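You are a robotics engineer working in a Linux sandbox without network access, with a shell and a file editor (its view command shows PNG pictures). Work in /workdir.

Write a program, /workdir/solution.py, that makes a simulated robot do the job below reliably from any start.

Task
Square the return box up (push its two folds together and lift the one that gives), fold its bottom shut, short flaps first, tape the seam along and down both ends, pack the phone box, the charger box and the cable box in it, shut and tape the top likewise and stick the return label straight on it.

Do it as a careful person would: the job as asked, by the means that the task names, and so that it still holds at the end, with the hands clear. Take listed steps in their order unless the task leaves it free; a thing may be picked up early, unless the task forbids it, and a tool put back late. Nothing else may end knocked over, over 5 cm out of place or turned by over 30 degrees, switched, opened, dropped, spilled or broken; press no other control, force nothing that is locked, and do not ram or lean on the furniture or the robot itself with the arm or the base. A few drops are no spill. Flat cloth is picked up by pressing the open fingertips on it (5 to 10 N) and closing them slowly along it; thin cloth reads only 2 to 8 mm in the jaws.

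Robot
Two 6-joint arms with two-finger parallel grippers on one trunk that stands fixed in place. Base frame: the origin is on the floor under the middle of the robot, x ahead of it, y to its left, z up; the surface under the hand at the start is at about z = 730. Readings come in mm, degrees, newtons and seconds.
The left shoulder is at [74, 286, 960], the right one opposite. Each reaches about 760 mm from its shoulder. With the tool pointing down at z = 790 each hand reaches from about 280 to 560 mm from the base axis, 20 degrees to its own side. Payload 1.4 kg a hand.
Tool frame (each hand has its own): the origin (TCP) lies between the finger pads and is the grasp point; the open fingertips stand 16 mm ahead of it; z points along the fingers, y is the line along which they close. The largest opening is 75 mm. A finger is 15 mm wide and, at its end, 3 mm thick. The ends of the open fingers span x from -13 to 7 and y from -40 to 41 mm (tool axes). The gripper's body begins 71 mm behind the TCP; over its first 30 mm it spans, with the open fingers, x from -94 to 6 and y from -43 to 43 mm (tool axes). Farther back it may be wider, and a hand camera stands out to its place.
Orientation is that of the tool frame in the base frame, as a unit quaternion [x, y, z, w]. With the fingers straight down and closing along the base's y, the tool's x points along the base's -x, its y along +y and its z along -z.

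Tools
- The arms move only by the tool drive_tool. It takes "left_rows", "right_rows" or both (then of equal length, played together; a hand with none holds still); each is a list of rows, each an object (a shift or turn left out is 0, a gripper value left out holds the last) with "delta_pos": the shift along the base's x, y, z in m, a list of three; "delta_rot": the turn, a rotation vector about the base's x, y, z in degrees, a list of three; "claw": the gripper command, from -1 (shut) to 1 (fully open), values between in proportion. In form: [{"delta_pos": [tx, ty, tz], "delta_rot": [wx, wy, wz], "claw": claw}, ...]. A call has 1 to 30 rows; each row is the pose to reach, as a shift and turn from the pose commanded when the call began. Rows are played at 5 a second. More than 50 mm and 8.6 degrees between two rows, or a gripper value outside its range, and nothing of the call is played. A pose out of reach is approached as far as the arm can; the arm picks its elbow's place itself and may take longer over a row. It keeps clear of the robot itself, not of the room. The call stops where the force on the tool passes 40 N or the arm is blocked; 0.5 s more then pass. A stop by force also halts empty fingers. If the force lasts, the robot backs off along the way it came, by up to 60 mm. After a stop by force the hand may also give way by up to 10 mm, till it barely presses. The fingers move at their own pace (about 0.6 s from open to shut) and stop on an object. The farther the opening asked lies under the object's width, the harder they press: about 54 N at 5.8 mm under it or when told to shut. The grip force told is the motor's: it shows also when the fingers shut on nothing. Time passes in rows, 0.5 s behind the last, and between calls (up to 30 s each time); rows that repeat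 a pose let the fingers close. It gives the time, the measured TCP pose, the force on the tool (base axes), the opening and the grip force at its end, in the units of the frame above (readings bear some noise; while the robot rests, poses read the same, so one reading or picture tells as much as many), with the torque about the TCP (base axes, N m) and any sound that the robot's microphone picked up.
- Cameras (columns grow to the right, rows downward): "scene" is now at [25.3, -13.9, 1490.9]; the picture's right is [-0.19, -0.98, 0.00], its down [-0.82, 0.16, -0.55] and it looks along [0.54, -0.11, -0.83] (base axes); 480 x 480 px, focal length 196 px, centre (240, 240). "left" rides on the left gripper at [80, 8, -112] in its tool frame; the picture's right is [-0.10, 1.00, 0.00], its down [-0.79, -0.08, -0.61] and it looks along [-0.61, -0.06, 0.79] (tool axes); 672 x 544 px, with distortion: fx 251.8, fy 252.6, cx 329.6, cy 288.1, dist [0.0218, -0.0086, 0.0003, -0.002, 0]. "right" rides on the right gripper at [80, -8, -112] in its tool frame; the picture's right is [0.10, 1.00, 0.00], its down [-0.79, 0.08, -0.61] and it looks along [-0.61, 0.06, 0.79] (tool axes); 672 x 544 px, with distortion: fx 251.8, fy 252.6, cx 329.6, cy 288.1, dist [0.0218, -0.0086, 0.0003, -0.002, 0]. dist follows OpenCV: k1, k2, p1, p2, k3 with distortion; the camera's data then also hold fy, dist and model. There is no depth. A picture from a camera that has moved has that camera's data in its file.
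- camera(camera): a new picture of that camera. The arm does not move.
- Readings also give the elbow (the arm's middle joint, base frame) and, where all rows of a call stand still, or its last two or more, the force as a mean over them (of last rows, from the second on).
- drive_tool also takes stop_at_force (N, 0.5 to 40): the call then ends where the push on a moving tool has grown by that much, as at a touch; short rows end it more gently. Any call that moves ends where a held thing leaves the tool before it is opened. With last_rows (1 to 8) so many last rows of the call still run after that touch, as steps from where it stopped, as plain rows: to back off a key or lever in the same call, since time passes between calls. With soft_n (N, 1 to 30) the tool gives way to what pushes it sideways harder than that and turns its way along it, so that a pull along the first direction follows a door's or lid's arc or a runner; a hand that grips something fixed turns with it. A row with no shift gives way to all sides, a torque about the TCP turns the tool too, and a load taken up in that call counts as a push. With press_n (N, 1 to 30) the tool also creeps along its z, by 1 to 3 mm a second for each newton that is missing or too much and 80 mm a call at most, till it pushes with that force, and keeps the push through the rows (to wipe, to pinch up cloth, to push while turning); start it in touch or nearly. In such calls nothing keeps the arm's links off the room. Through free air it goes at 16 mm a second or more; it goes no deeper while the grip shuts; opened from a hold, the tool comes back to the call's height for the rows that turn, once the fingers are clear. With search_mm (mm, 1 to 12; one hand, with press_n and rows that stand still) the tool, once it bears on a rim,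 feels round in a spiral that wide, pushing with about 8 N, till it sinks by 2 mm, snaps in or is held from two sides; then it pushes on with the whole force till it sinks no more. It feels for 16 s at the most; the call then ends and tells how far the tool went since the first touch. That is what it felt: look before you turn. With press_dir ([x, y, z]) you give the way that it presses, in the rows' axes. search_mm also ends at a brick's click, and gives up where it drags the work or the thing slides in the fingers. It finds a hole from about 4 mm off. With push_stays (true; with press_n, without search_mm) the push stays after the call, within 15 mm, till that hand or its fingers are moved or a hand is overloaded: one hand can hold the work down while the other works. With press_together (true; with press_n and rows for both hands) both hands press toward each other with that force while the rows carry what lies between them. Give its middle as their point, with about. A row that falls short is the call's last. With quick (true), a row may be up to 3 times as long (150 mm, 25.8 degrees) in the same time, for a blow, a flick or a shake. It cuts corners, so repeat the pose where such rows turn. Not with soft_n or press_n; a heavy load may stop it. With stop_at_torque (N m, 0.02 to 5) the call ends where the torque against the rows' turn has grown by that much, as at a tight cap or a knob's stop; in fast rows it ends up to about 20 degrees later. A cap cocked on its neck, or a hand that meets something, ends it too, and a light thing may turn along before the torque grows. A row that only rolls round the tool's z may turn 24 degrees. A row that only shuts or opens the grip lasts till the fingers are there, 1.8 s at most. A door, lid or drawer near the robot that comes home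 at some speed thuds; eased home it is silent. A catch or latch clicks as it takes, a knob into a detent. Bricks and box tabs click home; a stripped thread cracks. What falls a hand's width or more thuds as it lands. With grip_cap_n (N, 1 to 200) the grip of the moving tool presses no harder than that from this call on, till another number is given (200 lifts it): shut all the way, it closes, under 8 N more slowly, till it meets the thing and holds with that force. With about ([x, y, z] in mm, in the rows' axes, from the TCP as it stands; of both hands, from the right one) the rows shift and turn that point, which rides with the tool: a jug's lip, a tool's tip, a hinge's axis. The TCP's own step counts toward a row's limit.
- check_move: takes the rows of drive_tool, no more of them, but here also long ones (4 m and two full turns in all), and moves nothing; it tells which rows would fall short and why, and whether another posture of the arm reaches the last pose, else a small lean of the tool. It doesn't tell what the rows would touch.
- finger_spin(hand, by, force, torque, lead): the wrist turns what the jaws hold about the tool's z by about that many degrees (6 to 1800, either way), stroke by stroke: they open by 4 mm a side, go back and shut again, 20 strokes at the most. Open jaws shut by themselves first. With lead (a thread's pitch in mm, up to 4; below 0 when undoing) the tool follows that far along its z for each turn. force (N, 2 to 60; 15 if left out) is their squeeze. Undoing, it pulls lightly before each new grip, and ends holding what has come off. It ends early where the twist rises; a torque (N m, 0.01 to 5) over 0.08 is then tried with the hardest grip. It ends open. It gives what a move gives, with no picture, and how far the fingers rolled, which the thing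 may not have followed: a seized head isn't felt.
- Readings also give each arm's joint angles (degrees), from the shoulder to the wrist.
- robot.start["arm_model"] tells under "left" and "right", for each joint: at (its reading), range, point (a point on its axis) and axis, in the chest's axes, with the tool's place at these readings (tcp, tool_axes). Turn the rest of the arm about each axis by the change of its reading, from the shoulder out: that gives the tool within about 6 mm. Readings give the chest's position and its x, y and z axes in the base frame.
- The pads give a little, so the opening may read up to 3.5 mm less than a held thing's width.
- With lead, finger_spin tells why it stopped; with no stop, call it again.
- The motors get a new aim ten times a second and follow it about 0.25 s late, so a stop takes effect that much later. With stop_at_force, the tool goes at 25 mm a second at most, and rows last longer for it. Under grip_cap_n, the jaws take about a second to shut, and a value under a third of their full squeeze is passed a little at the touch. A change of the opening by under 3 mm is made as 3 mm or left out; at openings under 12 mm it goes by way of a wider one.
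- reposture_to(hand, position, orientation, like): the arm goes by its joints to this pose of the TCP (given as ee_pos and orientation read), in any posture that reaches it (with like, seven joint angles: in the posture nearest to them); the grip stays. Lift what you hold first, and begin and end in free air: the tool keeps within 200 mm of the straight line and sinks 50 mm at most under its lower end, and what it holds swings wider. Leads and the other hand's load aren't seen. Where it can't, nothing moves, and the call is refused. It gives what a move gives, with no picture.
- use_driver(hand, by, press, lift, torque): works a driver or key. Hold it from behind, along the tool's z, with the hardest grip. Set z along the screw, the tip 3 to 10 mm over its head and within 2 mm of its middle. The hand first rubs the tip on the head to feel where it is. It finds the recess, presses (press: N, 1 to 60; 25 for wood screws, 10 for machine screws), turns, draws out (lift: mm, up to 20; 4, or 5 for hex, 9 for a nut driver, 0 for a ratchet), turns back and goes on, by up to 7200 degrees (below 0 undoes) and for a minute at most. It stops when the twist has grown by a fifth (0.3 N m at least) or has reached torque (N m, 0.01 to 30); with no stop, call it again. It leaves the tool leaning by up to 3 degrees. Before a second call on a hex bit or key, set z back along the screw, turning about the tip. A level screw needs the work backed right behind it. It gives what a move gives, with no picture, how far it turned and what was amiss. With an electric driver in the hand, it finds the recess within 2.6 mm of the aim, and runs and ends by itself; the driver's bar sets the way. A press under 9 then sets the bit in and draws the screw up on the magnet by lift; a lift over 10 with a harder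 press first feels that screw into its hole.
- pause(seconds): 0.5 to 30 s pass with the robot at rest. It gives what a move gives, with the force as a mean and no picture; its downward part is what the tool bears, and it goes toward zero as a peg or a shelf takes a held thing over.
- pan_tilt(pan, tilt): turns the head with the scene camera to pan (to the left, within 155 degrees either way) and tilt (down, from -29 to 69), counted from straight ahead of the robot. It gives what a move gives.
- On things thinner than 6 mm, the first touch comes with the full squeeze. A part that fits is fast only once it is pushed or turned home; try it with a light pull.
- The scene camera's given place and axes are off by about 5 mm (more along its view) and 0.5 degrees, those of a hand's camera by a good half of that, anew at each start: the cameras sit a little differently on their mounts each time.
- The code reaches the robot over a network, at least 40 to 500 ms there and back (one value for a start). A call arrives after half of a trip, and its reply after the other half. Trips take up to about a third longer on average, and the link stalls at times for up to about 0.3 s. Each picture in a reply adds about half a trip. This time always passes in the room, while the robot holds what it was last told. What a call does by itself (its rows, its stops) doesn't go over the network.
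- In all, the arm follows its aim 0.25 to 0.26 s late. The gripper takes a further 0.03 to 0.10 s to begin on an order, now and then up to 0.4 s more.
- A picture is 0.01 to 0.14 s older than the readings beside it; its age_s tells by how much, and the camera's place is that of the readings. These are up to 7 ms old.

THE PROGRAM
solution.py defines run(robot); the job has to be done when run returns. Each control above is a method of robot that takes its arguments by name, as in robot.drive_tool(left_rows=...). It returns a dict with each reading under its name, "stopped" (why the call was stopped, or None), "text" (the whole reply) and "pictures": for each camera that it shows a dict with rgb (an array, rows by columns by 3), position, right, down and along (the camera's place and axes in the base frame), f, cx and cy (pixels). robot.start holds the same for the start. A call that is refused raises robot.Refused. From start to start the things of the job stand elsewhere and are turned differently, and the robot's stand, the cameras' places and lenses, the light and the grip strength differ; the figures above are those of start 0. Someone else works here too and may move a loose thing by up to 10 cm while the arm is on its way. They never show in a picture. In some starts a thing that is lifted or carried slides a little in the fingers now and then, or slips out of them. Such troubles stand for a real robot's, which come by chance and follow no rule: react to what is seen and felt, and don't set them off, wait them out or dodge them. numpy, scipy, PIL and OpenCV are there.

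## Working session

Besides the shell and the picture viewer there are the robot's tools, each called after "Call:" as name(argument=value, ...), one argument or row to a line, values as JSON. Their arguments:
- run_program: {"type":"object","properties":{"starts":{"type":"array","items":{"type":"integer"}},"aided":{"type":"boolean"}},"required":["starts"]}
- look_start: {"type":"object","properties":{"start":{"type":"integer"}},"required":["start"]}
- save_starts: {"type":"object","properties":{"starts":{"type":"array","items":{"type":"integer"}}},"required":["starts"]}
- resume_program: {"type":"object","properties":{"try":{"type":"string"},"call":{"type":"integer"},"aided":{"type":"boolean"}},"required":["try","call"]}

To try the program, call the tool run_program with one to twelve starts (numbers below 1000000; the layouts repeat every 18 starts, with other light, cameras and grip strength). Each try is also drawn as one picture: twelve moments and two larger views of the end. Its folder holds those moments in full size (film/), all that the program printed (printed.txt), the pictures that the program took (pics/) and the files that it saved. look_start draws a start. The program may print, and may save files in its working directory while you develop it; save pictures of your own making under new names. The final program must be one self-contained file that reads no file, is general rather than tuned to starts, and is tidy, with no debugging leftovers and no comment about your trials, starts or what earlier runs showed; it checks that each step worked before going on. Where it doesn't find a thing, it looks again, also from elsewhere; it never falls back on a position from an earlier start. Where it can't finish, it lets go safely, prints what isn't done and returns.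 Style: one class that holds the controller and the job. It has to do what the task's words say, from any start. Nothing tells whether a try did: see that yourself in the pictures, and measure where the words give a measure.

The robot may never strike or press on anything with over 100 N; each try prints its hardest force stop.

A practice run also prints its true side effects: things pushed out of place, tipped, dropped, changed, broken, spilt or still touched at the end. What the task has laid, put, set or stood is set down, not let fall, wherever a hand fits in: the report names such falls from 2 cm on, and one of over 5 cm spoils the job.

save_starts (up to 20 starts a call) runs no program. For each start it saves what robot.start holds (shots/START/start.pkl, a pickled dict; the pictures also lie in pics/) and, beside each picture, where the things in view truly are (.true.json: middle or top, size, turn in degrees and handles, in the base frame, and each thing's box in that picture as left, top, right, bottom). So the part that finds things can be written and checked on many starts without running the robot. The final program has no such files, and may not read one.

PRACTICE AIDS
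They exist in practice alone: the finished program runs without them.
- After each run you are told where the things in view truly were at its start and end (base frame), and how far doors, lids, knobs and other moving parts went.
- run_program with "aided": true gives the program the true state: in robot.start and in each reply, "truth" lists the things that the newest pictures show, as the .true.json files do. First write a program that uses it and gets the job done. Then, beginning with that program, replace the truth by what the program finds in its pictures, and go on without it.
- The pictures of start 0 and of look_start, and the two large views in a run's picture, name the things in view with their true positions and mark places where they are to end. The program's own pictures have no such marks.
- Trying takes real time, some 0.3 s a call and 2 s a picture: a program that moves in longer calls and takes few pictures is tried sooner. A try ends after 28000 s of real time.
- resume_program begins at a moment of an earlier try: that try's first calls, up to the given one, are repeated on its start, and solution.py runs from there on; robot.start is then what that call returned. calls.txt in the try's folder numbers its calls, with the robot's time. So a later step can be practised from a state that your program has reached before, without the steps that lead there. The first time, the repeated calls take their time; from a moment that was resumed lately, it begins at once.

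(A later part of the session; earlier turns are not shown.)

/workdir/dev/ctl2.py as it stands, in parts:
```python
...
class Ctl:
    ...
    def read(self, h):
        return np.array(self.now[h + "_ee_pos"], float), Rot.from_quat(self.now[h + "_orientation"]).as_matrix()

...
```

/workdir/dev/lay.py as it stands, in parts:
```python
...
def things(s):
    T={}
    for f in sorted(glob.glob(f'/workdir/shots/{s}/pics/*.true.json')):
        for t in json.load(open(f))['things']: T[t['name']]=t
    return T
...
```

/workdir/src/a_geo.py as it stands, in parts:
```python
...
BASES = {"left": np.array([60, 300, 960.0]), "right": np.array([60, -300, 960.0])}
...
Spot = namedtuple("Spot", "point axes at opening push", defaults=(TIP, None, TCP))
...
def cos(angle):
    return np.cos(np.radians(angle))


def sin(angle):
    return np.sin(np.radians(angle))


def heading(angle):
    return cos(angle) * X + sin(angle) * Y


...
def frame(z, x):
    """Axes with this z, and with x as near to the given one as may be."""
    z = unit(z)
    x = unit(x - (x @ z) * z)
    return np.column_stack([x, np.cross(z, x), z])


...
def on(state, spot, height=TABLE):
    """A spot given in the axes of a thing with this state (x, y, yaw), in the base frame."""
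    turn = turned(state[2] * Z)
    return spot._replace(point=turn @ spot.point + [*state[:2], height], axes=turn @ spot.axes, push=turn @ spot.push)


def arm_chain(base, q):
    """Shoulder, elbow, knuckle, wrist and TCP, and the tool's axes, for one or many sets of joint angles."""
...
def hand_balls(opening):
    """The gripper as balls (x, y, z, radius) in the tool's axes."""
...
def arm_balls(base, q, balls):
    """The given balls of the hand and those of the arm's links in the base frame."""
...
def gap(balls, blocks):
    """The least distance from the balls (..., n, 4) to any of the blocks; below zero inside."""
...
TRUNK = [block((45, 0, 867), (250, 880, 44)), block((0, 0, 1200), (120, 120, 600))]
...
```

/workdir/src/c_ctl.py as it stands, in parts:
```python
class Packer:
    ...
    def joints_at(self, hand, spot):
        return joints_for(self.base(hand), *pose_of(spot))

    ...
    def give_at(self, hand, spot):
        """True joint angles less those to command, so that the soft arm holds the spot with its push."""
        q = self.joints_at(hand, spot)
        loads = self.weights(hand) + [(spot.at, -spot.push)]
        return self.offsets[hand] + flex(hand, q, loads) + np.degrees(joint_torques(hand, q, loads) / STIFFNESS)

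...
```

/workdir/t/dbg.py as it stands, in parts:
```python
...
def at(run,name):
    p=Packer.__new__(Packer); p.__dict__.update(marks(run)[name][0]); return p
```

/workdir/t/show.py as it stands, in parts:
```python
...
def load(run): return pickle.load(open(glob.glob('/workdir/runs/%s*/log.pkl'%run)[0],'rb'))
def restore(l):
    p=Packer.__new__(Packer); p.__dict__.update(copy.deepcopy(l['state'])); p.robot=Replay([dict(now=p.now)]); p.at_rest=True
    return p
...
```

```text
truly, parts that move: return box left bottom flap turns from 90 (shut) to 0 (open) degrees: 0 at the start, 0 to 117.6 on the way, 89.7 at the end; return box front bottom flap turns from 90 (shut) to 0 (open) degrees: 0 at the start, -0.9 to 90.3 on the way, 90 at the end; return box left wall turns from 90 (shut) to 0 (open) degrees: 2 at the start, 2 to 135 on the way, 89.8 at the end; return box back bottom flap turns from 90 (shut) to 0 (open) degrees: 0 at the start, -28.4 to 90.2 on the way, 90 at the end; return box left top flap turns from 90 (shut) to 0 (open) degrees: 0 at the start, -0.6 to 103.3 on the way, 89.7 at the end; return box front top flap turns from 90 (shut) to 0 (open) degrees: 0 at the start, -20.1 to 89.9 on the way, 89.9 at the end; return box back wall turns from 90 (shut) to 0 (open) degrees: 178 at the start, 45 to 178 on the way, 90.2 at the end; return box back top flap turns from 90 (shut) to 0 (open) degrees: 0 at the start, -10.5 to 90.2 on the way, 89.9 at the end
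@ survey0 0 gauge [-0.5 -5.7  0.6] share 0.89
@ square_up0 53 @ stand_up0 209 @ crease0 227 @ seal0 296 @ lay_down0 361 look#75 box  448 -138 -70 90 -4 -19 6 0 | err 5 2 3 180 -4 -19 5 -1 | exp 36 12 -5 | 0.62 310
@ stand_up1 379 look#78 box  443 -140 -73 90 -5 -19 0 -1 | err 20 6 12 180 -5 -19 -1 -2 | exp 5 2 3 | 0.97 98
@ phone0 397 @ charger0 414 @ cable0 431 @ crease1 448 @ seal1 533 @ peel_label0 599 @ lay_label0 635 @ press_label0 649 @ put_gun_back0 665 The box is folded, packed, taped and labelled.
end 681 t1330 cpu 64 pics 144 13:19:36 13:51:33

start 6: the program ran to its end; ended at 1638 s after 731 calls; force stops 1, the hardest at 40 N; side effects: none; picture: runs/112_start6/film.png
truly, at the start (base frame, mm): return box middle [415.0, -201.0, 732.0], turned -94.0 degrees; phone box middle [638.0, 191.0, 745.0], turned -12.0 degrees; return box inside top [376.0, -199.0, 804.0], turned -94.0 degrees; charger box middle [382.0, 44.0, 747.0], turned 104.0 degrees; cable box middle [536.0, -25.0, 743.0], turned -6.0 degrees; return label middle [661.0, 28.0, 805.0], turned -90.0 degrees; return box left bottom flap middle [340.0, -171.0, 738.0], turned to 0.0 degrees (shut 90.0, open 0.0); return box front bottom flap middle [334.0, -196.0, 732.0], turned to 0.0 degrees (shut 90.0, open 0.0); return box left wall middle [417.0, -176.0, 738.0], turned to 2.0 degrees (shut 90.0, open 0.0); return box back bottom flap middle [325.0, -336.0, 741.0], turned to 0.0 degrees (shut 90.0, open 0.0); return box back wall middle [406.0, -341.0, 741.0], turned to 178.0 degrees (shut 90.0, open 0.0); return box left top flap middle [494.0, -181.0, 738.0], turned to 0.0 degrees (shut 90.0, open 0.0); return box front top flap middle [496.0, -206.0, 732.0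], turned to 0.0 degrees (shut 90.0, open 0.0); return box back top flap middle [488.0, -346.0, 741.0], turned to 0.0 degrees (shut 90.0, open 0.0)
truly, at the end (base frame, mm): return box middle [480.0, -97.0, 777.0], turned -48.0 degrees; return label middle [450.0, -130.0, 825.0], turned -138.0 degrees; red tape gun middle [533.0, -568.0, 759.0], turned 26.0 degrees; return box back top flap middle [400.0, -169.0, 823.0], turned to 90.0 degrees (shut 90.0, open 0.0)
truly, parts that move: return box left bottom flap turns from 90 (shut) to 0 (open) degrees: 0 at the start, 0 to 118.2 on the way, 89.7 at the end; return box front bottom flap turns from 90 (shut) to 0 (open) degrees: 0 at the start, -0.4 to 90.3 on the way, 90 at the end; return box left wall turns from 90 (shut) to 0 (open) degrees: 2 at the start, 2 to 135 on the way, 89.8 at the end; return box back bottom flap turns from 90 (shut) to 0 (open) degrees: 0 at the start, -28.7 to 90.3 on the way, 90 at the end; return box back wall turns from 90 (shut) to 0 (open) degrees: 178 at the start, 45 to 178 on the way, 90.2 at the end; return box left top flap turns from 90 (shut) to 0 (open) degrees: 0 at the start, 0 to 103.3 on the way, 89.7 at the end; return box front top flap turns from 90 (shut) to 0 (open) degrees: 0 at the start, -20.7 to 90.2 on the way, 90 at the end; return box back top flap turns from 90 (shut) to 0 (open) degrees: 0 at the start, -10.7 to 90.3 on the way, 90 at the end
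@ survey0 0 gauge [1.1 0.  0.2] share 0.87
@ square_up0 53 TROUBLE 86 RuntimeError('the fingers missed the cable') ['clear_table:1174', '<genexpr>:1174', 'set_aside:1152', 'take:1003']
   review 0.97 l 2 0 0 0 0; 0.94 l 2 0 0 0 0; l[-1 0 2] w22.0 r[0 1 2] w75.1
@ square_up1 102   ! 174 drive_tool [('stopped', 'stopped in row 3 (right hand): the force on the tool passed its limit at 40 N (the readings are from after the stop); the commanded pose is now the measured one')]
TROUBLE 176 RuntimeError('stopped in row 3 (right hand): the force on the tool passed its limit at 40 N (the readings are from after the stop); the commanded pose is now the measured one') ['square_up:1279', 'go:545', 'play:574']
   review 0.93 l 2 0 0 0 0; 0.90 l 2 0 0 0 0; l[-1 1 1] w22.0 r[1 1 3] w27.9
@ square_up2 192 look#50 box  422 -37 -85 88 -1 3 -1 -3 | err 23 0 12 0 -1 3 -1 -3 | exp -6 -7 0 | 0.95 302
@ stand_up0 226 @ crease0 244 TROUBLE 284 RuntimeError('the near flap does not fold in') ['crease:1431', 'fold_long:1407']
   review 0.98 s 90 99 93 14 -4; 0.92 s 91 56 56 14 -4; l[-1 1 0] w24.7 r[1 0 2] w74.7
@ crease1 300 @ seal0 365 @ lay_down0 430 @ stand_up1 448 look#92 box  479 -132 -79 90 -2 2 -1 0 | err 22 1 11 180 -2 2 -1 -1 | exp -1 0 1 | 0.99 72
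@ phone0 466 @ charger0 483 @ cable0 500 @ crease2 517 @ seal1 602 @ peel_label0 667 @ lay_label0 685 @ press_label0 699 @ put_gun_back0 715 The box is folded, packed, taped and labelled.
end 731 t1638 cpu 78 pics 154 13:18:58 13:57:41

start 7: the program ran to its end; ended at 1323 s after 629 calls; force stops 0; side effects: none; picture: runs/112_start7/film.png
truly, at the start (base frame, mm): return box middle [505.0, -211.0, 732.0], turned -106.0 degrees; phone box middle [645.0, 193.0, 745.0], turned 156.0 degrees; return box inside top [467.0, -199.0, 803.0], turned -106.0 degrees; charger box middle [359.0, 53.0, 747.0], turned -37.0 degrees; cable box middle [525.0, 16.0, 743.0], turned -146.0 degrees; return label middle [647.0, 22.0, 805.0], turned -92.0 degrees; return box front bottom flap middle [427.0, -188.0, 732.0], turned to 0.0 degrees (shut 90.0, open 0.0); return box left bottom flap middle [438.0, -165.0, 738.0], turned to 0.0 degrees (shut 90.0, open 0.0); return box back bottom flap middle [388.0, -322.0, 741.0], turned to 0.0 degrees (shut 90.0, open 0.0); return box left wall middle [512.0, -187.0, 738.0], turned to 2.0 degrees (shut 90.0, open 0.0); return box back wall middle [466.0, -345.0, 741.0], turned to 178.0 degrees (shut 90.0, open 0.0); return box left top flap middle [587.0, -209.0, 738.0], turned to 0.0 degrees (shut 90.0, open 0.0); return box front top flap middle [583.0, -234.0, 732.0], turned to 0.0 degrees (shut 90.0, open 0.0); return box back top flap middle [544.0, -368.0, 741.0], turned to 0.0 degrees (shut 90.0, open 0.0); label feeder middle [673.0, 21.0, 767.0], turned -92.0 degrees
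truly, at the end (base frame, mm): return box middle [481.0, -101.0, 777.0], turned -49.0 degrees; return label middle [448.0, -135.0, 825.0], turned -140.0 degrees; red tape gun middle [513.0, -587.0, 759.0], turned -5.0 degrees
truly, parts that move: return box front bottom flap turns from 90 (shut) to 0 (open) degrees: 0 at the start, -0.6 to 90.3 on the way, 90 at the end; return box left bottom flap turns from 90 (shut) to 0 (open) degrees: 0 at the start, 0 to 117.7 on the way, 89.7 at the end; return box back bottom flap turns from 90 (shut) to 0 (open) degrees: 0 at the start, -28.3 to 90.2 on the way, 90 at the end; return box left wall turns from 90 (shut) to 0 (open) degrees: 2 at the start, 2 to 135 on the way, 89.8 at the end; return box back wall turns from 90 (shut) to 0 (open) degrees: 178 at the start, 45 to 178 on the way, 90.2 at the end; return box left top flap turns from 90 (shut) to 0 (open) degrees: 0 at the start, -0.2 to 103.3 on the way, 89.9 at the end; return box front top flap turns from 90 (shut) to 0 (open) degrees: 0 at the start, -20.7 to 90.3 on the way, 90.2 at the end; return box back top flap turns from 90 (shut) to 0 (open) degrees: 0 at the start, -10.8 to 90.3 on the way, 90 at the end
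@ survey0 0 gauge [-0.   0.5  0.1] share 0.90
@ square_up0 53 @ stand_up0 177 @ crease0 195 @ seal0 264 @ lay_down0 329 @ stand_up1 347 look#70 box  479 -129 -77 90 -2 0 2 -1 | err 17 4 11 180 -2 0 1 -2 | exp 3 0 1 | 0.95 77
@ phone0 365 @ charger0 382 @ cable0 399 @ crease1 416 @ seal1 501 @ peel_label0 565 @ lay_label0 583 @ press_label0 597 @ put_gun_back0 613 The box is folded, packed, taped and labelled.
end 629 t1323 cpu 56 pics 132 13:20:11 13:51:55

start 8: the program ran to its end; ended at 1347 s after 677 calls; force stops 1, the hardest at 40 N; side effects: none; picture: runs/112_start8/film.png
truly, at the start (base frame, mm): phone box middle [513.0, 165.0, 745.0], turned 123.0 degrees; return box inside top [519.0, -217.0, 803.0], turned -109.0 degrees; charger box middle [379.0, -84.0, 747.0], turned 116.0 degrees; cable box middle [503.0, 0.0, 743.0], turned -99.0 degrees; return label middle [650.0, -8.0, 805.0], turned -107.0 degrees; return box back bottom flap middle [435.0, -336.0, 741.0], turned to 0.0 degrees (shut 90.0, open 0.0); return box right bottom flap middle [430.0, -361.0, 734.0], turned to -0.0 degrees (shut 90.0, open 0.0); return box front bottom flap middle [480.0, -204.0, 732.0], turned to 0.0 degrees (shut 90.0, open 0.0); return box left bottom flap middle [491.0, -181.0, 738.0], turned to 0.0 degrees (shut 90.0, open 0.0); return box back wall middle [512.0, -362.0, 741.0], turned to 178.0 degrees (shut 90.0, open 0.0); return box left wall middle [565.0, -206.0, 738.0], turned to 2.0 degrees (shut 90.0, open 0.0); label feeder middle [674.0, -16.0, 767.0], turned -107.0 degrees; return box back top flap middle [589.0, -388.0, 741.0], turned to 0.0 degrees (shut 90.0, open 0.0); return box left top flap middle [638.0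, -231.0, 738.0], turned to 0.0 degrees (shut 90.0, open 0.0); return box front top flap middle [634.0, -256.0, 732.0], turned to 0.0 degrees (shut 90.0, open 0.0)
truly, at the end (base frame, mm): return box middle [486.0, -122.0, 777.0], turned -48.0 degrees; return label middle [455.0, -155.0, 825.0], turned -138.0 degrees; red tape gun middle [530.0, -600.0, 759.0], turned -8.0 degrees; return box back top flap middle [406.0, -194.0, 823.0], turned to 90.0 degrees (shut 90.0, open 0.0); return box back wall middle [379.0, -218.0, 777.0], turned to 90.2 degrees (shut 90.0, open 0.0)
truly, parts that move: return box back bottom flap turns from 90 (shut) to 0 (open) degrees: 0 at the start, -29.2 to 90.3 on the way, 90 at the end; return box right bottom flap turns from 90 (shut) to 0 (open) degrees: -0 at the start, -0 to 110 on the way, 89.7 at the end; return box front bottom flap turns from 90 (shut) to 0 (open) degrees: 0 at the start, -0.8 to 90.3 on the way, 90 at the end; return box left bottom flap turns from 90 (shut) to 0 (open) degrees: 0 at the start, 0 to 117.2 on the way, 89.7 at the end; return box back wall turns from 90 (shut) to 0 (open) degrees: 178 at the start, 45 to 178 on the way, 90.2 at the end; return box left wall turns from 90 (shut) to 0 (open) degrees: 2 at the start, 2 to 135 on the way, 89.8 at the end; return box back top flap turns from 90 (shut) to 0 (open) degrees: 0 at the start, -10.3 to 90.3 on the way, 90 at the end; return box left top flap turns from 90 (shut) to 0 (open) degrees: 0 at the start, -1.5 to 103.4 on the way, 89.7 at the end
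@ survey0 0 gauge [ 1.4 -3.9  0.3] share 0.89
@ square_up0 53   ! 156 drive_tool [('stopped', 'stopped in row 3 (right hand): the force on the tool passed its limit at 40 N (the readings are from after the stop); the commanded pose is now the measured one')]
TROUBLE 158 RuntimeError('stopped in row 3 (right hand): the force on the tool passed its limit at 40 N (the readings are from after the stop); the commanded pose is now the measured one') ['square_up:1279', 'go:545', 'play:574']
   review 0.96 l 2 0 0 0 0; 0.93 l 2 0 0 0 0; l[-1 1 1] w22.0 r[1 0 2] w27.6
@ square_up1 174 look#45 box  426 -24 -87 87 0 3 -1 -1 | err 21 1 12 0 0 3 -2 -1 | exp -4 -9 2 | 0.92 328
@ stand_up0 208 @ crease0 226 @ seal0 295 @ lay_down0 360 @ stand_up1 378 look#78 box  493 -126 -78 90 -2 1 -1 1 | err 21 4 11 180 -2 1 -2 1 | exp 0 0 0 | 0.98 87
@ phone0 396 @ charger0 413 @ cable0 430 @ crease1 447 @ seal1 531 @ peel_label0 595 @ lay_label0 631 @ press_label0 645 @ put_gun_back0 661 The box is folded, packed, taped and labelled.
end 677 t1347 cpu 64 pics 144 13:20:10 13:52:05

start 9: the program ran to its end; ended at 1460 s after 715 calls; force stops 0; side effects: none; picture: runs/112_start9/film.png
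truly, at the start (base frame, mm): return box middle [480.0, -131.0, 732.0], turned -95.0 degrees; phone box middle [460.0, 148.0, 745.0], turned 1.0 degrees; return box inside top [441.0, -127.0, 803.0], turned -95.0 degrees; charger box middle [629.0, 312.0, 747.0], turned -69.0 degrees; cable box middle [613.0, 15.0, 743.0], turned 1.0 degrees; return label middle [598.0, 151.0, 805.0], turned -103.0 degrees; return box left bottom flap middle [406.0, -98.0, 738.0], turned to 0.0 degrees (shut 90.0, open 0.0); return box front bottom flap middle [399.0, -123.0, 732.0], turned to 0.0 degrees (shut 90.0, open 0.0); return box left wall middle [483.0, -106.0, 738.0], turned to 2.0 degrees (shut 90.0, open 0.0); return box back bottom flap middle [387.0, -262.0, 741.0], turned to 0.0 degrees (shut 90.0, open 0.0); return box back wall middle [467.0, -270.0, 741.0], turned to 178.0 degrees (shut 90.0, open 0.0); return box left top flap middle [560.0, -113.0, 738.0], turned to 0.0 degrees (shut 90.0, open 0.0); return box front top flap middle [561.0, -138.0, 732.0], turned to 0.0 degrees (shut 90.0, open 0.0); label feeder middle [623.0, 145.0, 767.0], turned -103.0 degrees; return box back top flap middle [548.0, -277.0, 741.0], turned to 0.0 degrees (shut 90.0, open 0.0)
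truly, at the end (base frame, mm): return box middle [513.0, -100.0, 777.0], turned -48.0 degrees; return label middle [480.0, -137.0, 825.0], turned -138.0 degrees; red tape gun middle [519.0, -542.0, 759.0], turned 6.0 degrees
truly, parts that move: return box left bottom flap turns from 90 (shut) to 0 (open) degrees: 0 at the start, 0 to 116.9 on the way, 89.7 at the end; return box front bottom flap turns from 90 (shut) to 0 (open) degrees: 0 at the start, -0.7 to 90.3 on the way, 90 at the end; return box left wall turns from 90 (shut) to 0 (open) degrees: 2 at the start, 2 to 135 on the way, 89.9 at the end; return box back bottom flap turns from 90 (shut) to 0 (open) degrees: 0 at the start, -28.5 to 90.2 on the way, 90 at the end; return box back wall turns from 90 (shut) to 0 (open) degrees: 178 at the start, 45 to 178 on the way, 90.1 at the end; return box left top flap turns from 90 (shut) to 0 (open) degrees: 0 at the start, -0.3 to 103.3 on the way, 89.7 at the end; return box front top flap turns from 90 (shut) to 0 (open) degrees: 0 at the start, -21.5 to 90.1 on the way, 90 at the end; return box back top flap turns from 90 (shut) to 0 (open) degrees: 0 at the start, -10.5 to 90.3 on the way, 90 at the end
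@ survey0 0 gauge [ 1.3 -0.5  0.1] share 0.89
@ square_up0 53 look#17 charger  638 317 -249 | err 8 4 0 | exp -9 -6 0 | 0.95 56
TROUBLE 70 RuntimeError('the left hand cannot reach its aim') ['<genexpr>:1174', 'set_aside:1152', 'take:1000', 'go:540']
   review 0.99 l 2 0 0 0 0; 0.96 l 2 0 0 0 0; l[-1 0 0] w74.9 r[-1 2 2] w75.0
@ square_up1 86 look#24 cable  625 14 -178 | err 10 -2 1 | exp -9 1 0 | 1.00 64
TROUBLE 103 RuntimeError('the left hand cannot reach its aim') ['<genexpr>:1174', 'set_aside:1152', 'take:1000', 'go:540']
   review 0.98 l 2 0 0 0 0; 0.95 l 2 0 0 0 0; l[-1 1 0] w75.0 r[1 2 1] w75.0
@ square_up2 119 @ stand_up0 202 @ crease0 220 @ seal0 289 @ lay_down0 354   ! 355 drive_tool [('left hand out of reach, approached as far as the arm can', "row 30 (row 30: the arm would meet the robot's body; short by 4.0 mm and 1.0 degrees)")]
TROUBLE 357 RuntimeError('left hand out of reach, approached as far as the arm can') ['approach:1221', 'travel:663', 'go:545', 'play:574']
  ! 361 drive_tool [('left hand out of reach, approached as far as the arm can', "row 1 (row 1: the arm would meet the robot's body; short by 10.0 mm and 0.0 degrees)")]
   review 0.97 s 90 90 90 90 90; 0.51 l 90 0 0 0 0; l[-2 0 0] w22.0 r[2 0 3] w74.8
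@ lay_down1 375   ! 376 drive_tool [('left hand out of reach, approached as far as the arm can', "row 30 (row 30: the arm would meet the robot's body; short by 4.0 mm and 1.0 degrees)")]
TROUBLE 378 RuntimeError('left hand out of reach, approached as far as the arm can') ['approach:1221', 'travel:663', 'go:545', 'play:574']
  ! 382 drive_tool [('left hand out of reach, approached as far as the arm can', "row 1 (row 1: the arm would meet the robot's body; short by 11.0 mm and 0.0 degrees)")]
   review 0.97 s 90 90 90 90 90; 0.53 l 90 0 0 0 0; l[-1 2 1] w43.9 r[1 0 3] w74.8
@ lay_down2 396 @ stand_up1 414 look#84 box  471 -132 -76 90 -2 1 3 -1 | err 18 3 12 180 -2 1 2 -2 | exp 1 1 0 | 0.98 90
@ phone0 432 @ charger0 449 @ cable0 466 @ crease1 483 @ seal1 568 @ peel_label0 633 @ lay_label0 669 @ press_label0 683 @ put_gun_back0 699 The box is folded, packed, taped and labelled.
end 715 t1460 cpu 78 pics 150 13:20:12 13:54:07

start 10: the program ran to its end; ended at 1443 s after 795 calls; force stops 0; side effects: none; picture: runs/112_start10/film.png
truly, at the start (base frame, mm): phone box middle [496.0, 140.0, 745.0], turned -58.0 degrees; return box inside top [352.0, -255.0, 803.0], turned -122.0 degrees; charger box middle [420.0, -50.0, 747.0], turned -134.0 degrees; cable box middle [717.0, 56.0, 743.0], turned 158.0 degrees; return label middle [626.0, -78.0, 805.0], turned -107.0 degrees; return box left bottom flap middle [333.0, -213.0, 738.0], turned to 0.0 degrees (shut 90.0, open 0.0); return box front bottom flap middle [317.0, -233.0, 732.0], turned to 0.0 degrees (shut 90.0, open 0.0); return box left wall middle [399.0, -254.0, 738.0], turned to 2.0 degrees (shut 90.0, open 0.0); return box back bottom flap middle [242.0, -351.0, 741.0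], turned to 0.0 degrees (shut 90.0, open 0.0); return box back wall middle [311.0, -394.0, 741.0], turned to 178.0 degrees (shut 90.0, open 0.0); return box left top flap middle [465.0, -295.0, 738.0], turned to 0.0 degrees (shut 90.0, open 0.0); return box front top flap middle [455.0, -319.0, 732.0], turned to 0.0 degrees (shut 90.0, open 0.0); return box back top flap middle [380.0, -437.0, 741.0], turned to 0.0 degrees (shut 90.0, open 0.0); label feeder middle [651.0, -86.0, 767.0], turned -107.0 degrees
truly, at the end (base frame, mm): return box middle [484.0, -194.0, 777.0], turned -48.0 degrees; return label middle [452.0, -231.0, 825.0], turned -138.0 degrees; return box back top flap middle [404.0, -266.0, 823.0], turned to 89.9 degrees (shut 90.0, open 0.0); return box right top flap middle [471.0, -287.0, 819.0], turned to 89.7 degrees (shut 90.0, open 0.0); return box back wall middle [377.0, -289.0, 777.0], turned to 90.1 degrees (shut 90.0, open 0.0); return box right wall middle [495.0, -314.0, 777.0], turned to 89.9 degrees (shut 90.0, open 0.0); return box front top flap middle [458.0, -217.0, 823.0], turned to 89.9 degrees (shut 90.0, open 0.0); return box left top flap middle [390.0, -196.0, 819.0], turned to 89.7 degrees (shut 90.0, open 0.0)
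truly, parts that move: return box left bottom flap turns from 90 (shut) to 0 (open) degrees: 0 at the start, 0 to 117.4 on the way, 89.7 at the end; return box front bottom flap turns from 90 (shut) to 0 (open) degrees: 0 at the start, -0.7 to 90.3 on the way, 90 at the end; return box left wall turns from 90 (shut) to 0 (open) degrees: 2 at the start, 2 to 135 on the way, 89.9 at the end; return box back bottom flap turns from 90 (shut) to 0 (open) degrees: 0 at the start, -28.5 to 90.3 on the way, 90 at the end; return box back wall turns from 90 (shut) to 0 (open) degrees: 178 at the start, 45 to 178 on the way, 90.1 at the end; return box left top flap turns from 90 (shut) to 0 (open) degrees: 0 at the start, 0 to 103.3 on the way, 89.7 at the end; return box front top flap turns from 90 (shut) to 0 (open) degrees: 0 at the start, -20.3 to 89.9 on the way, 89.9 at the end; return box back top flap turns from 90 (shut) to 0 (open) degrees: 0 at the start, -10.9 to 90.3 on the way, 89.9 at the end
@ survey0 0 gauge [-1.4 -1.8  0.2] share 0.89
@ square_up0 53 look#21 cable  608 94 -25 | err 1 1 1 | exp -53 22 3 | 0.90 72
look#25 cable  609 98 -27 | err 3 4 -1 | exp -54 19 2 | 1.00 60
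look#29 cable  609 98 -27 | err 3 4 -1 | exp -54 18 0 | 1.00 60
look#33 cable  609 98 -27 | err 3 3 -1 | exp -54 18 0 | 1.00 60
look#37 cable  609 98 -27 | err 2 4 -1 | exp -54 18 0 | 1.00 60
look#41 cable  609 98 -27 | err 3 3 -1 | exp -54 18 0 | 1.00 60
look#45 cable  609 98 -27 | err 3 4 -1 | exp -54 18 0 | 1.00 60
look#49 cable  609 98 -27 | err 3 3 -1 | exp -54 18 0 | 1.00 60
TROUBLE 201 RuntimeError('the cable does not slide to its place') ['square_up:1265', 'clear_table:1175', 'bring_near:1164', 'slide:1080']
   review 0.89 l 2 0 0 0 0; 0.86 l 2 0 0 0 0; l[-1 -1 1] w22.1 r[0 0 1] w22.1
@ square_up1 217 @ stand_up0 326 @ crease0 344 @ seal0 413 @ lay_down0 478 @ stand_up1 496 look#110 box  474 -130 -77 90 -3 1 -1 -3 | err 21 5 12 180 -3 1 -2 -3 | exp 1 0 0 | 0.98 94
@ phone0 514 @ charger0 531 @ cable0 549 @ crease1 566 @ seal1 652 @ peel_label0 716 @ lay_label0 749 @ press_label0 763 @ put_gun_back0 779 The box is folded, packed, taped and labelled.
end 795 t1443 cpu 77 pics 176 13:20:11 13:53:51

start 13: the program ran to its end; ended at 1258 s after 653 calls; force stops 0; side effects: none; picture: runs/112_start13/film.png
truly, at the start (base frame, mm): return box middle [439.0, -209.0, 732.0], turned -116.0 degrees; phone box middle [330.0, 81.0, 745.0], turned 86.0 degrees; return box inside top [404.0, -192.0, 803.0], turned -116.0 degrees; charger box middle [511.0, 97.0, 747.0], turned 78.0 degrees; cable box middle [626.0, 123.0, 743.0], turned 175.0 degrees; return label middle [676.0, 16.0, 805.0], turned -96.0 degrees; return box back bottom flap middle [305.0, -299.0, 741.0], turned to 0.0 degrees (shut 90.0, open 0.0); return box front bottom flap middle [367.0, -173.0, 732.0], turned to 0.0 degrees (shut 90.0, open 0.0); return box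 left bottom flap middle [381.0, -153.0, 738.0], turned to 0.0 degrees (shut 90.0, open 0.0); return box back wall middle [377.0, -335.0, 741.0], turned to 178.0 degrees (shut 90.0, open 0.0); return box left wall middle [451.0, -187.0, 738.0], turned to 2.0 degrees (shut 90.0, open 0.0); return box left top flap middle [520.0, -221.0, 738.0], turned to 0.0 degrees (shut 90.0, open 0.0); return box back top flap middle [450.0, -371.0, 741.0], turned to 0.0 degrees (shut 90.0, open 0.0); return box front top flap middle [512.0, -245.0, 732.0], turned to 0.0 degrees (shut 90.0, open 0.0)
truly, at the end (base frame, mm): return box middle [484.0, -98.0, 777.0], turned -48.0 degrees; return label middle [454.0, -137.0, 825.0], turned -138.0 degrees; red tape gun middle [463.0, -586.0, 759.0], turned -14.0 degrees; return box back top flap middle [405.0, -171.0, 823.0], turned to 90.0 degrees (shut 90.0, open 0.0)
truly, parts that move: return box back bottom flap turns from 90 (shut) to 0 (open) degrees: 0 at the start, -28 to 90.3 on the way, 90 at the end; return box front bottom flap turns from 90 (shut) to 0 (open) degrees: 0 at the start, -0.6 to 90.3 on the way, 90 at the end; return box left bottom flap turns from 90 (shut) to 0 (open) degrees: 0 at the start, 0 to 117.4 on the way, 89.7 at the end; return box back wall turns from 90 (shut) to 0 (open) degrees: 178 at the start, 45 to 178 on the way, 90.2 at the end; return box left wall turns from 90 (shut) to 0 (open) degrees: 2 at the start, 2 to 135 on the way, 89.8 at the end; return box left top flap turns from 90 (shut) to 0 (open) degrees: 0 at the start, 0 to 103.4 on the way, 89.7 at the end; return box back top flap turns from 90 (shut) to 0 (open) degrees: 0 at the start, -10.5 to 90.3 on the way, 90 at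 the end; return box front top flap turns from 90 (shut) to 0 (open) degrees: 0 at the start, -21.8 to 90 on the way, 90 at the end
@ survey0 0 gauge [ 1.  -1.2  0.1] share 0.87
@ square_up0 53 TROUBLE 72 RuntimeError('the fingers missed the charger') ['clear_table:1174', '<genexpr>:1174', 'set_aside:1152', 'take:1003']
   review 0.92 l 2 0 0 0 0; 0.89 l 2 0 0 0 0; l[-2 0 1] w22.0 r[0 0 1] w75.0
@ square_up1 88 look#36 gun  470 -588 -14 | err 0 -8 0 | exp 0 8 0 | 0.82 120
@ stand_up0 199 @ crease0 217 @ seal0 286 @ lay_down0 351 look#72 box  458 -136 -75 90 -1 1 -1 -2 | err 0 -2 0 180 -1 1 -2 -3 | exp 25 10 0 | 0.88 297
@ stand_up1 369 look#75 box  458 -136 -75 90 -2 1 -1 0 | err 19 4 12 180 -2 1 -2 -1 | exp 1 0 0 | 0.99 84
@ phone0 387 @ charger0 404 @ cable0 421 @ crease1 438 @ seal1 523 @ peel_label0 589 @ lay_label0 607 @ press_label0 621 @ put_gun_back0 637 The box is folded, packed, taped and labelled.
end 653 t1258 cpu 61 pics 137 13:19:35 13:49:53
```

```bash
cd /workdir && sed -n '/@ seal0/,/@ lay_down1/p' runs/112_start3/full.txt | cut -c1-190 | grep -v ' roll ' | head -60; echo ----; sed -n '/@ square_up0/,/@ square_up1/p' runs/112_start10/full.txt | cut -c1-170 | head -40
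```

```text
263 @ seal0 t486 13:30:50
264 look#56 gun  384 -550 48 | err -3 -4 0 | exp 5 5 -1 | 0.76 138
270   ! 270 drive_tool [('stopped', 'stopped in row 23 (right hand): the held thing left the tool; the commanded pose is now the measured one')]
288    review 0.97 s 90 84 83 39 41; 0.93 s 90 84 83 39 41; l[-1 1 1] w51.7 r[-1 0 0] w22.0
288 @ seal1 t532 13:31:54
290 look#61 box  397 -117 -50 89 81 84 36 41 | err 0 3 0 -1 -4 -2 -3 0 | exp 1 -3 -1 | 0.94 86
300 look#62 box  421 -152 -50 90 84 83 39 41 | err 1 0 -1 1 -2 -3 0 1 | exp -1 0 1 | 0.87 305
306 look#65 gun  648 -345 105 | err -5 -1 -1 | exp -2 6 -3 | 0.66 137
313    slid [ 0.4 13.5 -0. ] l[2 -1 -3] w29.6 r[10 -9 5] w0.0
314    slid [ 2.  12.4 -0. ] l[2 -1 -3] w29.6 r[18 -19 6] w0.0
315    slid [ 4.2  9.6 -0. ] l[2 0 -3] w29.6 r[23 -28 5] w0.0
318 look#67 gun  404 -548 98 | err -4 -1 -1 | exp -14 5 4 | 0.68 156
322 look#69 gun  403 -550 100 | err -5 -3 0 | exp 1 2 -2 | 0.74 129
333 look#70 gun  390 -544 47 | err -3 -3 0 | exp 0 1 0 | 0.72 126
336 look#71 gun  390 -543 47 | err -3 -3 0 | exp 0 -1 0 | 0.79 136
344 look#72 box  421 -151 -49 88 84 83 40 41 | err 1 1 0 -2 -2 -3 1 1 | exp 0 -1 -1 | 0.98 55
348    hold l[4 -3 3] w32.5 r[0 1 8] w21.9
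348    ready l[4 -3 3] w32.5 r[0 1 8] w21.9
348 inhand#73 gun  [ 2.7 -0.3  1.  -0.1  0.6 -0.5] true-mine uwz 1 -3 2 | 0.64 78
350 look#74 box  421 -149 -49 90 92 92 90 90 | err 2 3 -1 0 2 2 0 -1 | exp 0 -3 0 | 0.98 58
393 look#75 box  418 -153 -48 91 92 92 92 88 | err 0 0 0 0 2 2 1 -3 | exp 2 1 -1 | 0.94 255
400    tape 2 [0.6 0.6 0.6 0.6 0.6 0.6 0.6 0.6 0.6 0.6 0.6 0.6 0.6] l[0 -1 -2] w0.0 r[1 -1 -2] w59.9
400    tape 2 [0.6 0.5 0.5 0.5] l[0 -1 -2] w0.0 r[1 -1 -2] w59.9
400    tape 1 [0.5 0.4 0.4 0.4] l[0 -1 -2] w0.0 r[1 -1 -2] w59.9
400 @ lay_down0 t725 13:37:14
401   ! 401 drive_tool [('left hand out of reach, approached as far as the arm can', "row 29 (row 29: the arm would meet the robot's body; short by 5.0 mm and 1.0 degrees)")]
407   ! 407 drive_tool [('left hand out of reach, approached as far as the arm can', "row 1 (row 1: the arm would meet the robot's body; short by 10.0 mm and 0.0 degrees)")]
421    review 0.97 s 90 90 90 90 90; 0.50 l 90 0 0 0 0; l[-1 1 1] w22.0 r[0 0 1] w74.9
421 @ lay_down1 t764 13:38:00
----
53 @ square_up0 t100 13:22:14
54 look#15 phone  496 141 -58 | err 2 1 -1 | exp -2 -1 0 | 1.00 84
65 look#16 phone  329 210 0 | err 2 1 0 | exp 1 0 0 | 1.00 84
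68 look#17 charger  419 -52 -134 | err 0 -2 0 | exp 0 2 1 | 1.00 58
79 look#18 charger  464 209 90 | err 3 2 0 | exp 1 1 0 | 1.00 58
82 look#19 cable  719 58 -22 | err 4 1 0 | exp -5 -2 0 | 1.00 67
88    slid [ 5.9 -1.1  0. ] l[2 -6 -9] w0.0 r[-6 0 -9] w75.0
89    slid [ 4.7 -0.8  0. ] l[4 -10 -12] w0.0 r[-6 0 -9] w75.0
90    slid [ 1.8 -0.4  0. ] l[5 -12 -15] w0.0 r[-6 0 -9] w75.0
92 look#21 cable  608 94 -25 | err 1 1 1 | exp -53 22 3 | 0.90 72
97 look#23 cable  608 97 -27 | err 2 3 -1 | exp 0 -2 2 | 0.99 88
103    slid [6.5 5.5 0. ] l[1 1 0] w0.0 r[8 -3 -14] w0.0
104    slid [6.9 4.8 0. ] l[1 1 0] w0.0 r[16 -6 -15] w0.0
105    slid [5.7 3.3 0. ] l[1 1 0] w0.0 r[22 -9 -15] w0.0
108 look#25 cable  609 98 -27 | err 3 4 -1 | exp -54 19 2 | 1.00 60
112 look#27 cable  608 96 -27 | err 2 3 -1 | exp 1 1 0 | 1.00 89
118    slid [5.4 5.8 0. ] l[1 1 1] w0.0 r[8 -2 -14] w0.0
119    slid [6.3 5.6 0. ] l[1 1 1] w0.0 r[16 -4 -15] w0.0
120    slid [4.6 2.1 0. ] l[1 1 1] w0.0 r[20 -7 -15] w0.0
123 look#29 cable  609 98 -27 | err 3 4 -1 | exp -54 18 0 | 1.00 60
127 look#31 cable  608 97 -27 | err 2 2 -1 | exp 1 1 0 | 0.99 88
133    slid [4.8 5.  0. ] l[1 1 1] w0.0 r[7 -1 -13] w0.0
134    slid [6.2 5.3 0. ] l[1 1 1] w0.0 r[15 -4 -15] w0.0
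135    slid [5.2 3.3 0. ] l[1 1 1] w0.0 r[20 -7 -15] w0.0
138 look#33 cable  609 98 -27 | err 3 3 -1 | exp -54 18 0 | 1.00 60
142 look#35 cable  608 97 -27 | err 2 2 -1 | exp 1 1 0 | 1.00 88
148    slid [5.1 4.2 0. ] l[1 1 1] w0.0 r[6 -2 -15] w0.0
149    slid [5.7 4.2 0. ] l[1 1 1] w0.0 r[13 -5 -15] w0.0
150    slid [4.9 4.9 0. ] l[1 1 1] w0.0 r[20 -6 -16] w0.0
153 look#37 cable  609 98 -27 | err 2 4 -1 | exp -54 18 0 | 1.00 60
157 look#39 cable  608 97 -27 | err 2 2 -1 | exp 0 2 0 | 1.00 88
163    slid [5.3 4.1 0. ] l[1 1 2] w0.0 r[6 -2 -14] w0.0
164    slid [6.6 4.2 0. ] l[1 1 2] w0.0 r[13 -6 -15] w0.0
165    slid [5.9 3.2 0. ] l[1 1 2] w0.0 r[19 -9 -15] w0.0
168 look#41 cable  609 98 -27 | err 3 3 -1 | exp -54 18 0 | 1.00 60
172 look#43 cable  608 97 -27 | err 2 2 -1 | exp 1 1 0 | 1.00 88
178    slid [6.4 3.3 0. ] l[1 0 2] w0.0 r[6 -4 -14] w0.0
179    slid [6.3 4.3 0. ] l[1 0 2] w0.0 r[13 -7 -15] w0.0
180    slid [5.4 3.6 0. ] l[1 0 2] w0.0 r[19 -10 -15] w0.0
183 look#45 cable  609 98 -27 | err 3 4 -1 | exp -54 18 0 | 1.00 60
```

```bash
cd /workdir && for s in 6 8 7 0; do echo == $s; grep -n 'touch\|  sq \|force on' runs/112_start$s/full.txt | cut -c1-150 | head -14; done; sed -n '150,160p' runs/112_start8/calls.txt | cut -c1-600; cat t/dbg.py t/show.py
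```

```text
== 6
26:171    touch l[-2 -1 1] w0.0 r[2 0 2] w5.8
27:172    touch l[-2 -1 1] w0.0 r[2 0 2] w5.8
28:173    touch l[-7 2 1] w0.0 r[10 1 2] w5.8
29:174   ! 174 drive_tool [('stopped', 'stopped in row 3 (right hand): the force on the tool passed its limit at 40 N (the readings are from after the
34:201    touch l[-2 0 1] w0.0 r[2 1 2] w5.8
35:202    touch l[-2 0 1] w0.0 r[2 1 2] w5.8
36:203    touch l[-8 2 1] w0.0 r[9 1 2] w5.8
37:204    touch l[3 -3 2] w0.0 r[-2 1 1] w5.6
38:205    sq 12 l[3 -3 1] w0.0 r[2 -1 -3] w5.2
39:206    sq 15 l[4 -3 1] w0.0 r[0 -1 -2] w5.0
40:207    sq 30 l[2 -1 1] w0.0 r[-1 -1 -1] w5.4
41:208    sq 50 l[1 1 1] w0.0 r[-2 -1 2] w5.8
42:209    sq 70 l[1 1 1] w0.0 r[-4 0 3] w5.9
43:210    sq 90 l[1 0 1] w0.0 r[-5 -2 2] w5.9
== 8
23:153    touch l[-2 -1 1] w0.0 r[2 0 2] w5.5
24:154    touch l[-2 -1 1] w0.0 r[2 0 2] w5.5
25:155    touch l[-7 2 1] w0.0 r[8 2 2] w5.5
26:156   ! 156 drive_tool [('stopped', 'stopped in row 3 (right hand): the force on the tool passed its limit at 40 N (the readings are from after the
31:183    touch l[-2 -2 1] w0.0 r[3 1 2] w6.9
32:184    touch l[-2 -2 1] w0.0 r[2 1 3] w6.9
33:185    touch l[-9 0 1] w0.0 r[8 2 2] w6.9
34:186    touch l[4 -4 1] w0.0 r[-2 2 2] w6.8
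35:187    sq 12 l[2 -2 1] w0.0 r[0 -2 -3] w6.5
36:188    sq 15 l[3 -1 1] w0.0 r[-1 -2 -3] w6.2
37:189    sq 30 l[2 1 1] w0.0 r[-2 -1 0] w6.8
38:190    sq 50 l[1 1 1] w0.0 r[-1 -2 0] w6.9
39:191    sq 70 l[1 1 1] w0.0 r[-4 -1 2] w7.2
40:192    sq 90 l[1 1 1] w0.0 r[-5 -2 3] w7.2
== 7
23:152    touch l[-1 -2 2] w0.0 r[1 -1 2] w5.7
24:153    touch l[-1 -2 2] w0.0 r[1 -1 2] w5.7
25:154    touch l[-8 0 2] w0.0 r[8 1 2] w5.7
26:155    touch l[2 -3 3] w0.0 r[-4 0 2] w5.4
27:156    sq 12 l[2 -3 2] w0.0 r[1 -1 -4] w5.4
28:157    sq 15 l[3 -3 2] w0.0 r[-1 -3 -3] w5.1
29:158    sq 30 l[3 -3 3] w0.0 r[0 -2 -2] w5.4
30:159    sq 50 l[2 -3 2] w0.0 r[0 -2 1] w5.7
31:160    sq 70 l[2 -2 2] w0.0 r[-5 -1 4] w6.0
32:161    sq 90 l[1 -2 2] w0.0 r[-7 -1 3] w6.0
33:162    sq 108 l[1 -2 2] w0.0 r[-7 -2 2] w6.0
== 0
23:153    touch l[-1 -2 2] w0.0 r[1 -1 2] w6.5
24:154    touch l[-1 -2 2] w0.0 r[1 -1 2] w6.5
25:155    touch l[-7 1 2] w0.0 r[8 0 2] w6.5
26:156    touch l[-1 2 2] w0.0 r[-6 -1 2] w6.1
27:157    sq 12 l[0 1 2] w0.0 r[0 -1 -6] w5.8
28:158    sq 15 l[0 0 2] w0.0 r[-2 -3 -3] w5.8
29:159    sq 30 l[1 2 2] w0.0 r[-1 -2 0] w6.1
30:160    sq 50 l[0 3 2] w0.0 r[-2 -2 1] w6.5
31:161    sq 70 l[0 2 2] w0.0 r[-5 -2 3] w6.6
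32:162    sq 90 l[0 2 2] w0.0 r[-6 -2 2] w6.6
33:163    sq 108 l[0 2 2] w0.0 r[-6 -3 2] w6.6
150 291.8 s pause
151 291.9 s camera
152 293.4 s drive_tool
153 294.9 s drive_tool
154 296.4 s drive_tool
155 297.9 s drive_tool
156 299.1 s drive_tool
157 300.0 s reposture_to
158 300.8 s reposture_to
159 301.7 s reposture_to
160 302.6 s reposture_to
exec(open('/workdir/t/show.py').read().split("if __name__")[0])
def marks(run): return pickle.load(open(glob.glob('/workdir/runs/%s*/marks.pkl'%run)[0],'rb'))
def at(run,name):
    p=Packer.__new__(Packer); p.__dict__.update(marks(run)[name][0]); return p
# show.py run first[,last] [scale]: overlays of logged looks
exec(open('/workdir/t/off.py').read())
import types
sys.modules["devspot"] = types.ModuleType("devspot"); sys.modules["devspot"].Spot = Spot
def load(run): return pickle.load(open(glob.glob('/workdir/runs/%s*/log.pkl'%run)[0],'rb'))
def restore(l):
    p=Packer.__new__(Packer); p.__dict__.update(copy.deepcopy(l['state'])); p.robot=Replay([dict(now=p.now)]); p.at_rest=True
    return p
def view(p,l):
    p.robot.pic=dict(l['pic'],rgb=cv2.imdecode(l['pic']['rgb'],1)); return p.picture(l['camera'])
import copy
if __name__=='__main__':
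    L=load(sys.argv[1]); ims=[]; k=float(sys.argv[3]) if len(sys.argv)>3 else .75
    for i in eval(sys.argv[2]):
        l=L[i]; p=restore(l); v=view(p,l)
        if 'found' in l: p.things[l['name']]=l['found']
        im=overlay(p,v,[l.get('name','box')] if len(sys.argv)<5 else sys.argv[4].split())
        if l['camera']=='scene': im=np.ascontiguousarray(im[100:644,200:872])
        cv2.putText(im,str(i),(5,25),0,.8,(255,255,0),2); ims.append(scale(im,k))
    montage(ims)
```

```bash
cd /workdir && cat > t/q1.py <<'E'
exec(open('/workdir/t/dbg.py').read())
for s in (0,1,2,3,4,5,6,7,8,9,10,13):
    p=at('112_start%d/'%s,'lay_down0')
    start = p.things["box"][:3] - 55 * heading(p.things["box"][2] + 90)
    left = on(start,Spot(-(99 + 42) * X + 125 * Z, frame(sin(74) * X - cos(74) * Z, -X), np.array([-11, 0, 16.0]), 0))
    q=p.joints_at('left',left); qc=q-p.give_at('left',left)
    pts,ax=arm_chain(BASES['left'],qc)
    print(s,p.things['box'][:3].round(),'q',qc.round(),'knuckle',pts[2].round(),'wrist',pts[3].round(),'tcp',pts[4].round(),'gap',gap(arm_balls(BASES['left'],qc,hand_balls(0)),TRUNK[:1]).round(),gap(arm_balls(BASES['left'],qc,hand_balls(0)),TRUNK[1:]).round())
L=load('112_start10/')
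p=restore(L[23]); 
print(p.things['cable'], p.aim['right'], p.aim['left'])
E
python3 t/q1.py; python3 t/show.py 112_start10 '20,21,22,23,24,25' 0.7 'cable'
```

```text
Traceback (most recent call last):
  File "/workdir/t/q1.py", line 3, in <module>
    p=at('112_start%d/'%s,'lay_down0')
  File "<string>", line 4, in at
  File "<string>", line 2, in marks
IndexError: list index out of range
```

View /workdir/tmp/a.png

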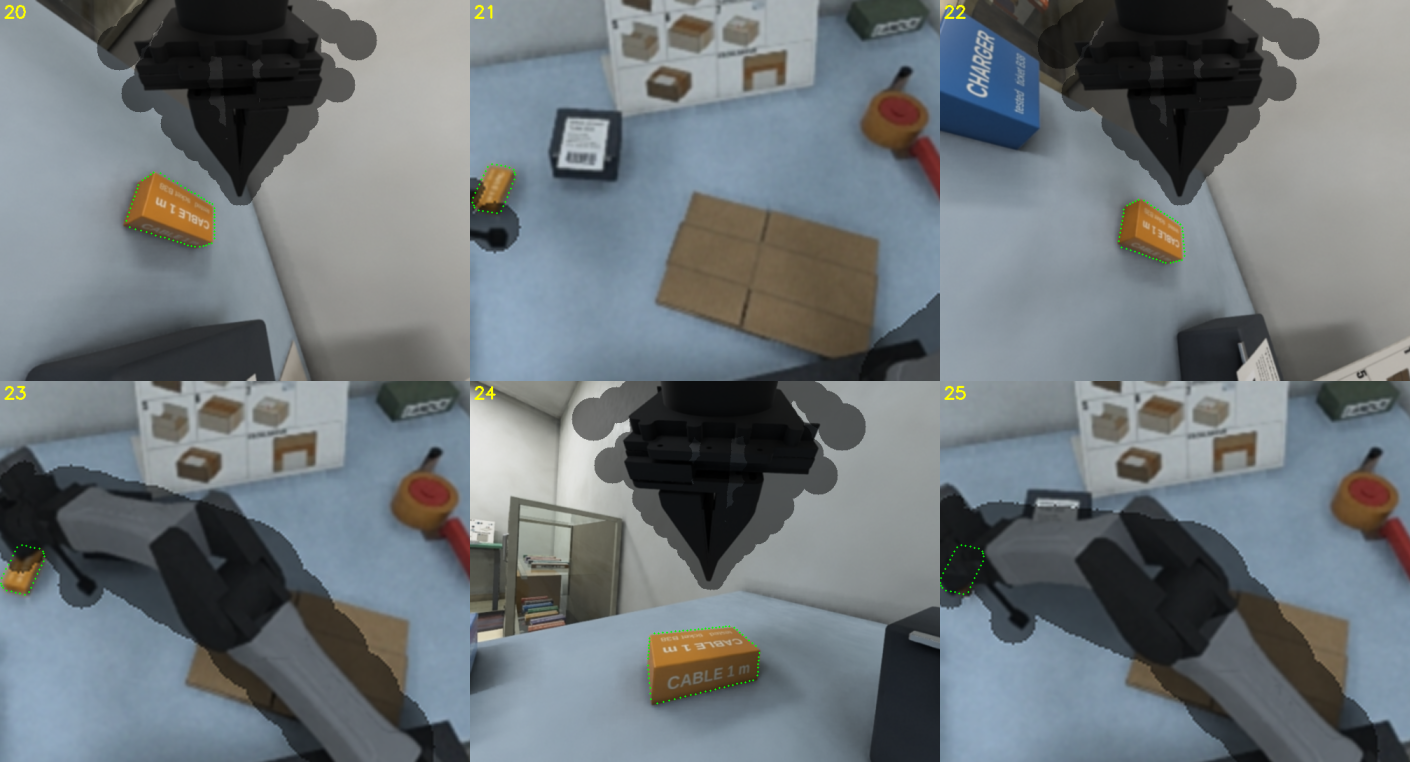

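```bash
cd /workdir && sed -i "s#at('112_start%d/'%s#at('112_start%d/.'%s#; s#load('112_start10/')#load('112_start10')#" t/q1.py && sed -i "s#/workdir/runs/%s\*/marks.pkl'%run)\[0\]#/workdir/runs/%s*/marks.pkl'%run.replace('/.',''))[0] if '/.' not in run else '/workdir/runs/%s/marks.pkl'%run#" t/dbg.py && python3 t/q1.py
```

```text
0 [ 427. -151.  -48.] q [ 65.  27. 149. -70. 106.   7.] knuckle [152. 106. 955.] wrist [182.  41. 934.] tcp [279. -71. 847.] gap 11.0 60.0
1 [ 435. -152.  -48.] q [ 66.  27. 149. -72. 108.   3.] knuckle [149. 100. 957.] wrist [178.  34. 940.] tcp [281. -78. 861.] gap 16.0 55.0
2 [ 424. -152.  -49.] q [ 66.  26. 151. -73. 106.   9.] knuckle [145. 112. 957.] wrist [175.  46. 938.] tcp [271. -70. 856.] gap 9.0 59.0
3 [ 418. -153.  -48.] q [ 69.  25. 151. -74. 111.   7.] knuckle [133. 105. 958.] wrist [159.  37. 942.] tcp [259. -79. 865.] gap -3.0 46.0
4 [ 429. -155.  -47.] q [ 67.  27. 148. -70. 109.   4.] knuckle [145.  97. 958.] wrist [173.  32. 938.] tcp [275. -79. 855.] gap 13.0 52.0
5 [ 430. -153.  -48.] q [ 64.  27. 149. -70. 103.   4.] knuckle [156. 106. 955.] wrist [187.  43. 935.] tcp [282. -71. 848.] gap 13.0 64.0
6 [ 431. -150.  -48.] q [ 64.  27. 150. -71. 104.   4.] knuckle [152. 108. 955.] wrist [183.  43. 936.] tcp [280. -71. 852.] gap 13.0 62.0
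7 [ 427. -152.  -48.] q [ 66.  27. 149. -71. 108.   6.] knuckle [147. 103. 956.] wrist [176.  38. 937.] tcp [278. -73. 854.] gap 13.0 56.0
8 [ 429. -153.  -49.] q [ 68.  25. 152. -76. 107.   6.] knuckle [138. 111. 959.] wrist [166.  43. 945.] tcp [263. -78. 872.] gap 5.0 53.0
9 [ 424. -152.  -48.] q [ 68.  25. 151. -73. 110.   5.] knuckle [137. 105. 958.] wrist [164.  38. 942.] tcp [266. -78. 864.] gap 4.0 49.0
10 [ 437. -153.  -46.] q [ 63.  29. 145. -65. 107.   5.] knuckle [164.  93. 955.] wrist [195.  30. 931.] tcp [296. -72. 837.] gap 12.0 62.0
13 [ 429. -152.  -48.] q [ 64.  27. 149. -70. 104.   2.] knuckle [156. 106. 955.] wrist [187.  42. 934.] tcp [284. -71. 848.] gap 12.0 63.0
[607.69  94.32 -24.62] Spot(point=array([607.69,  94.32, 816.  ]), axes=array([[-0.51, -0.61,  0.6 ],
       [-0.39,  0.79,  0.47],
       [-0.77, -0.  , -0.64]]), at=array([-3.,  0., 16.]), opening=0, push=array([0., 0., 0.])) Spot(point=array([ 315.2 ,  511.53, 1112.37]), axes=array([[-0.62, -0.62,  0.49],
       [-0.49,  0.79,  0.38],
       [-0.62, -0.  , -0.79]]), at=array([0., 0., 0.]), opening=None, push=array([0., 0., 0.]))
```

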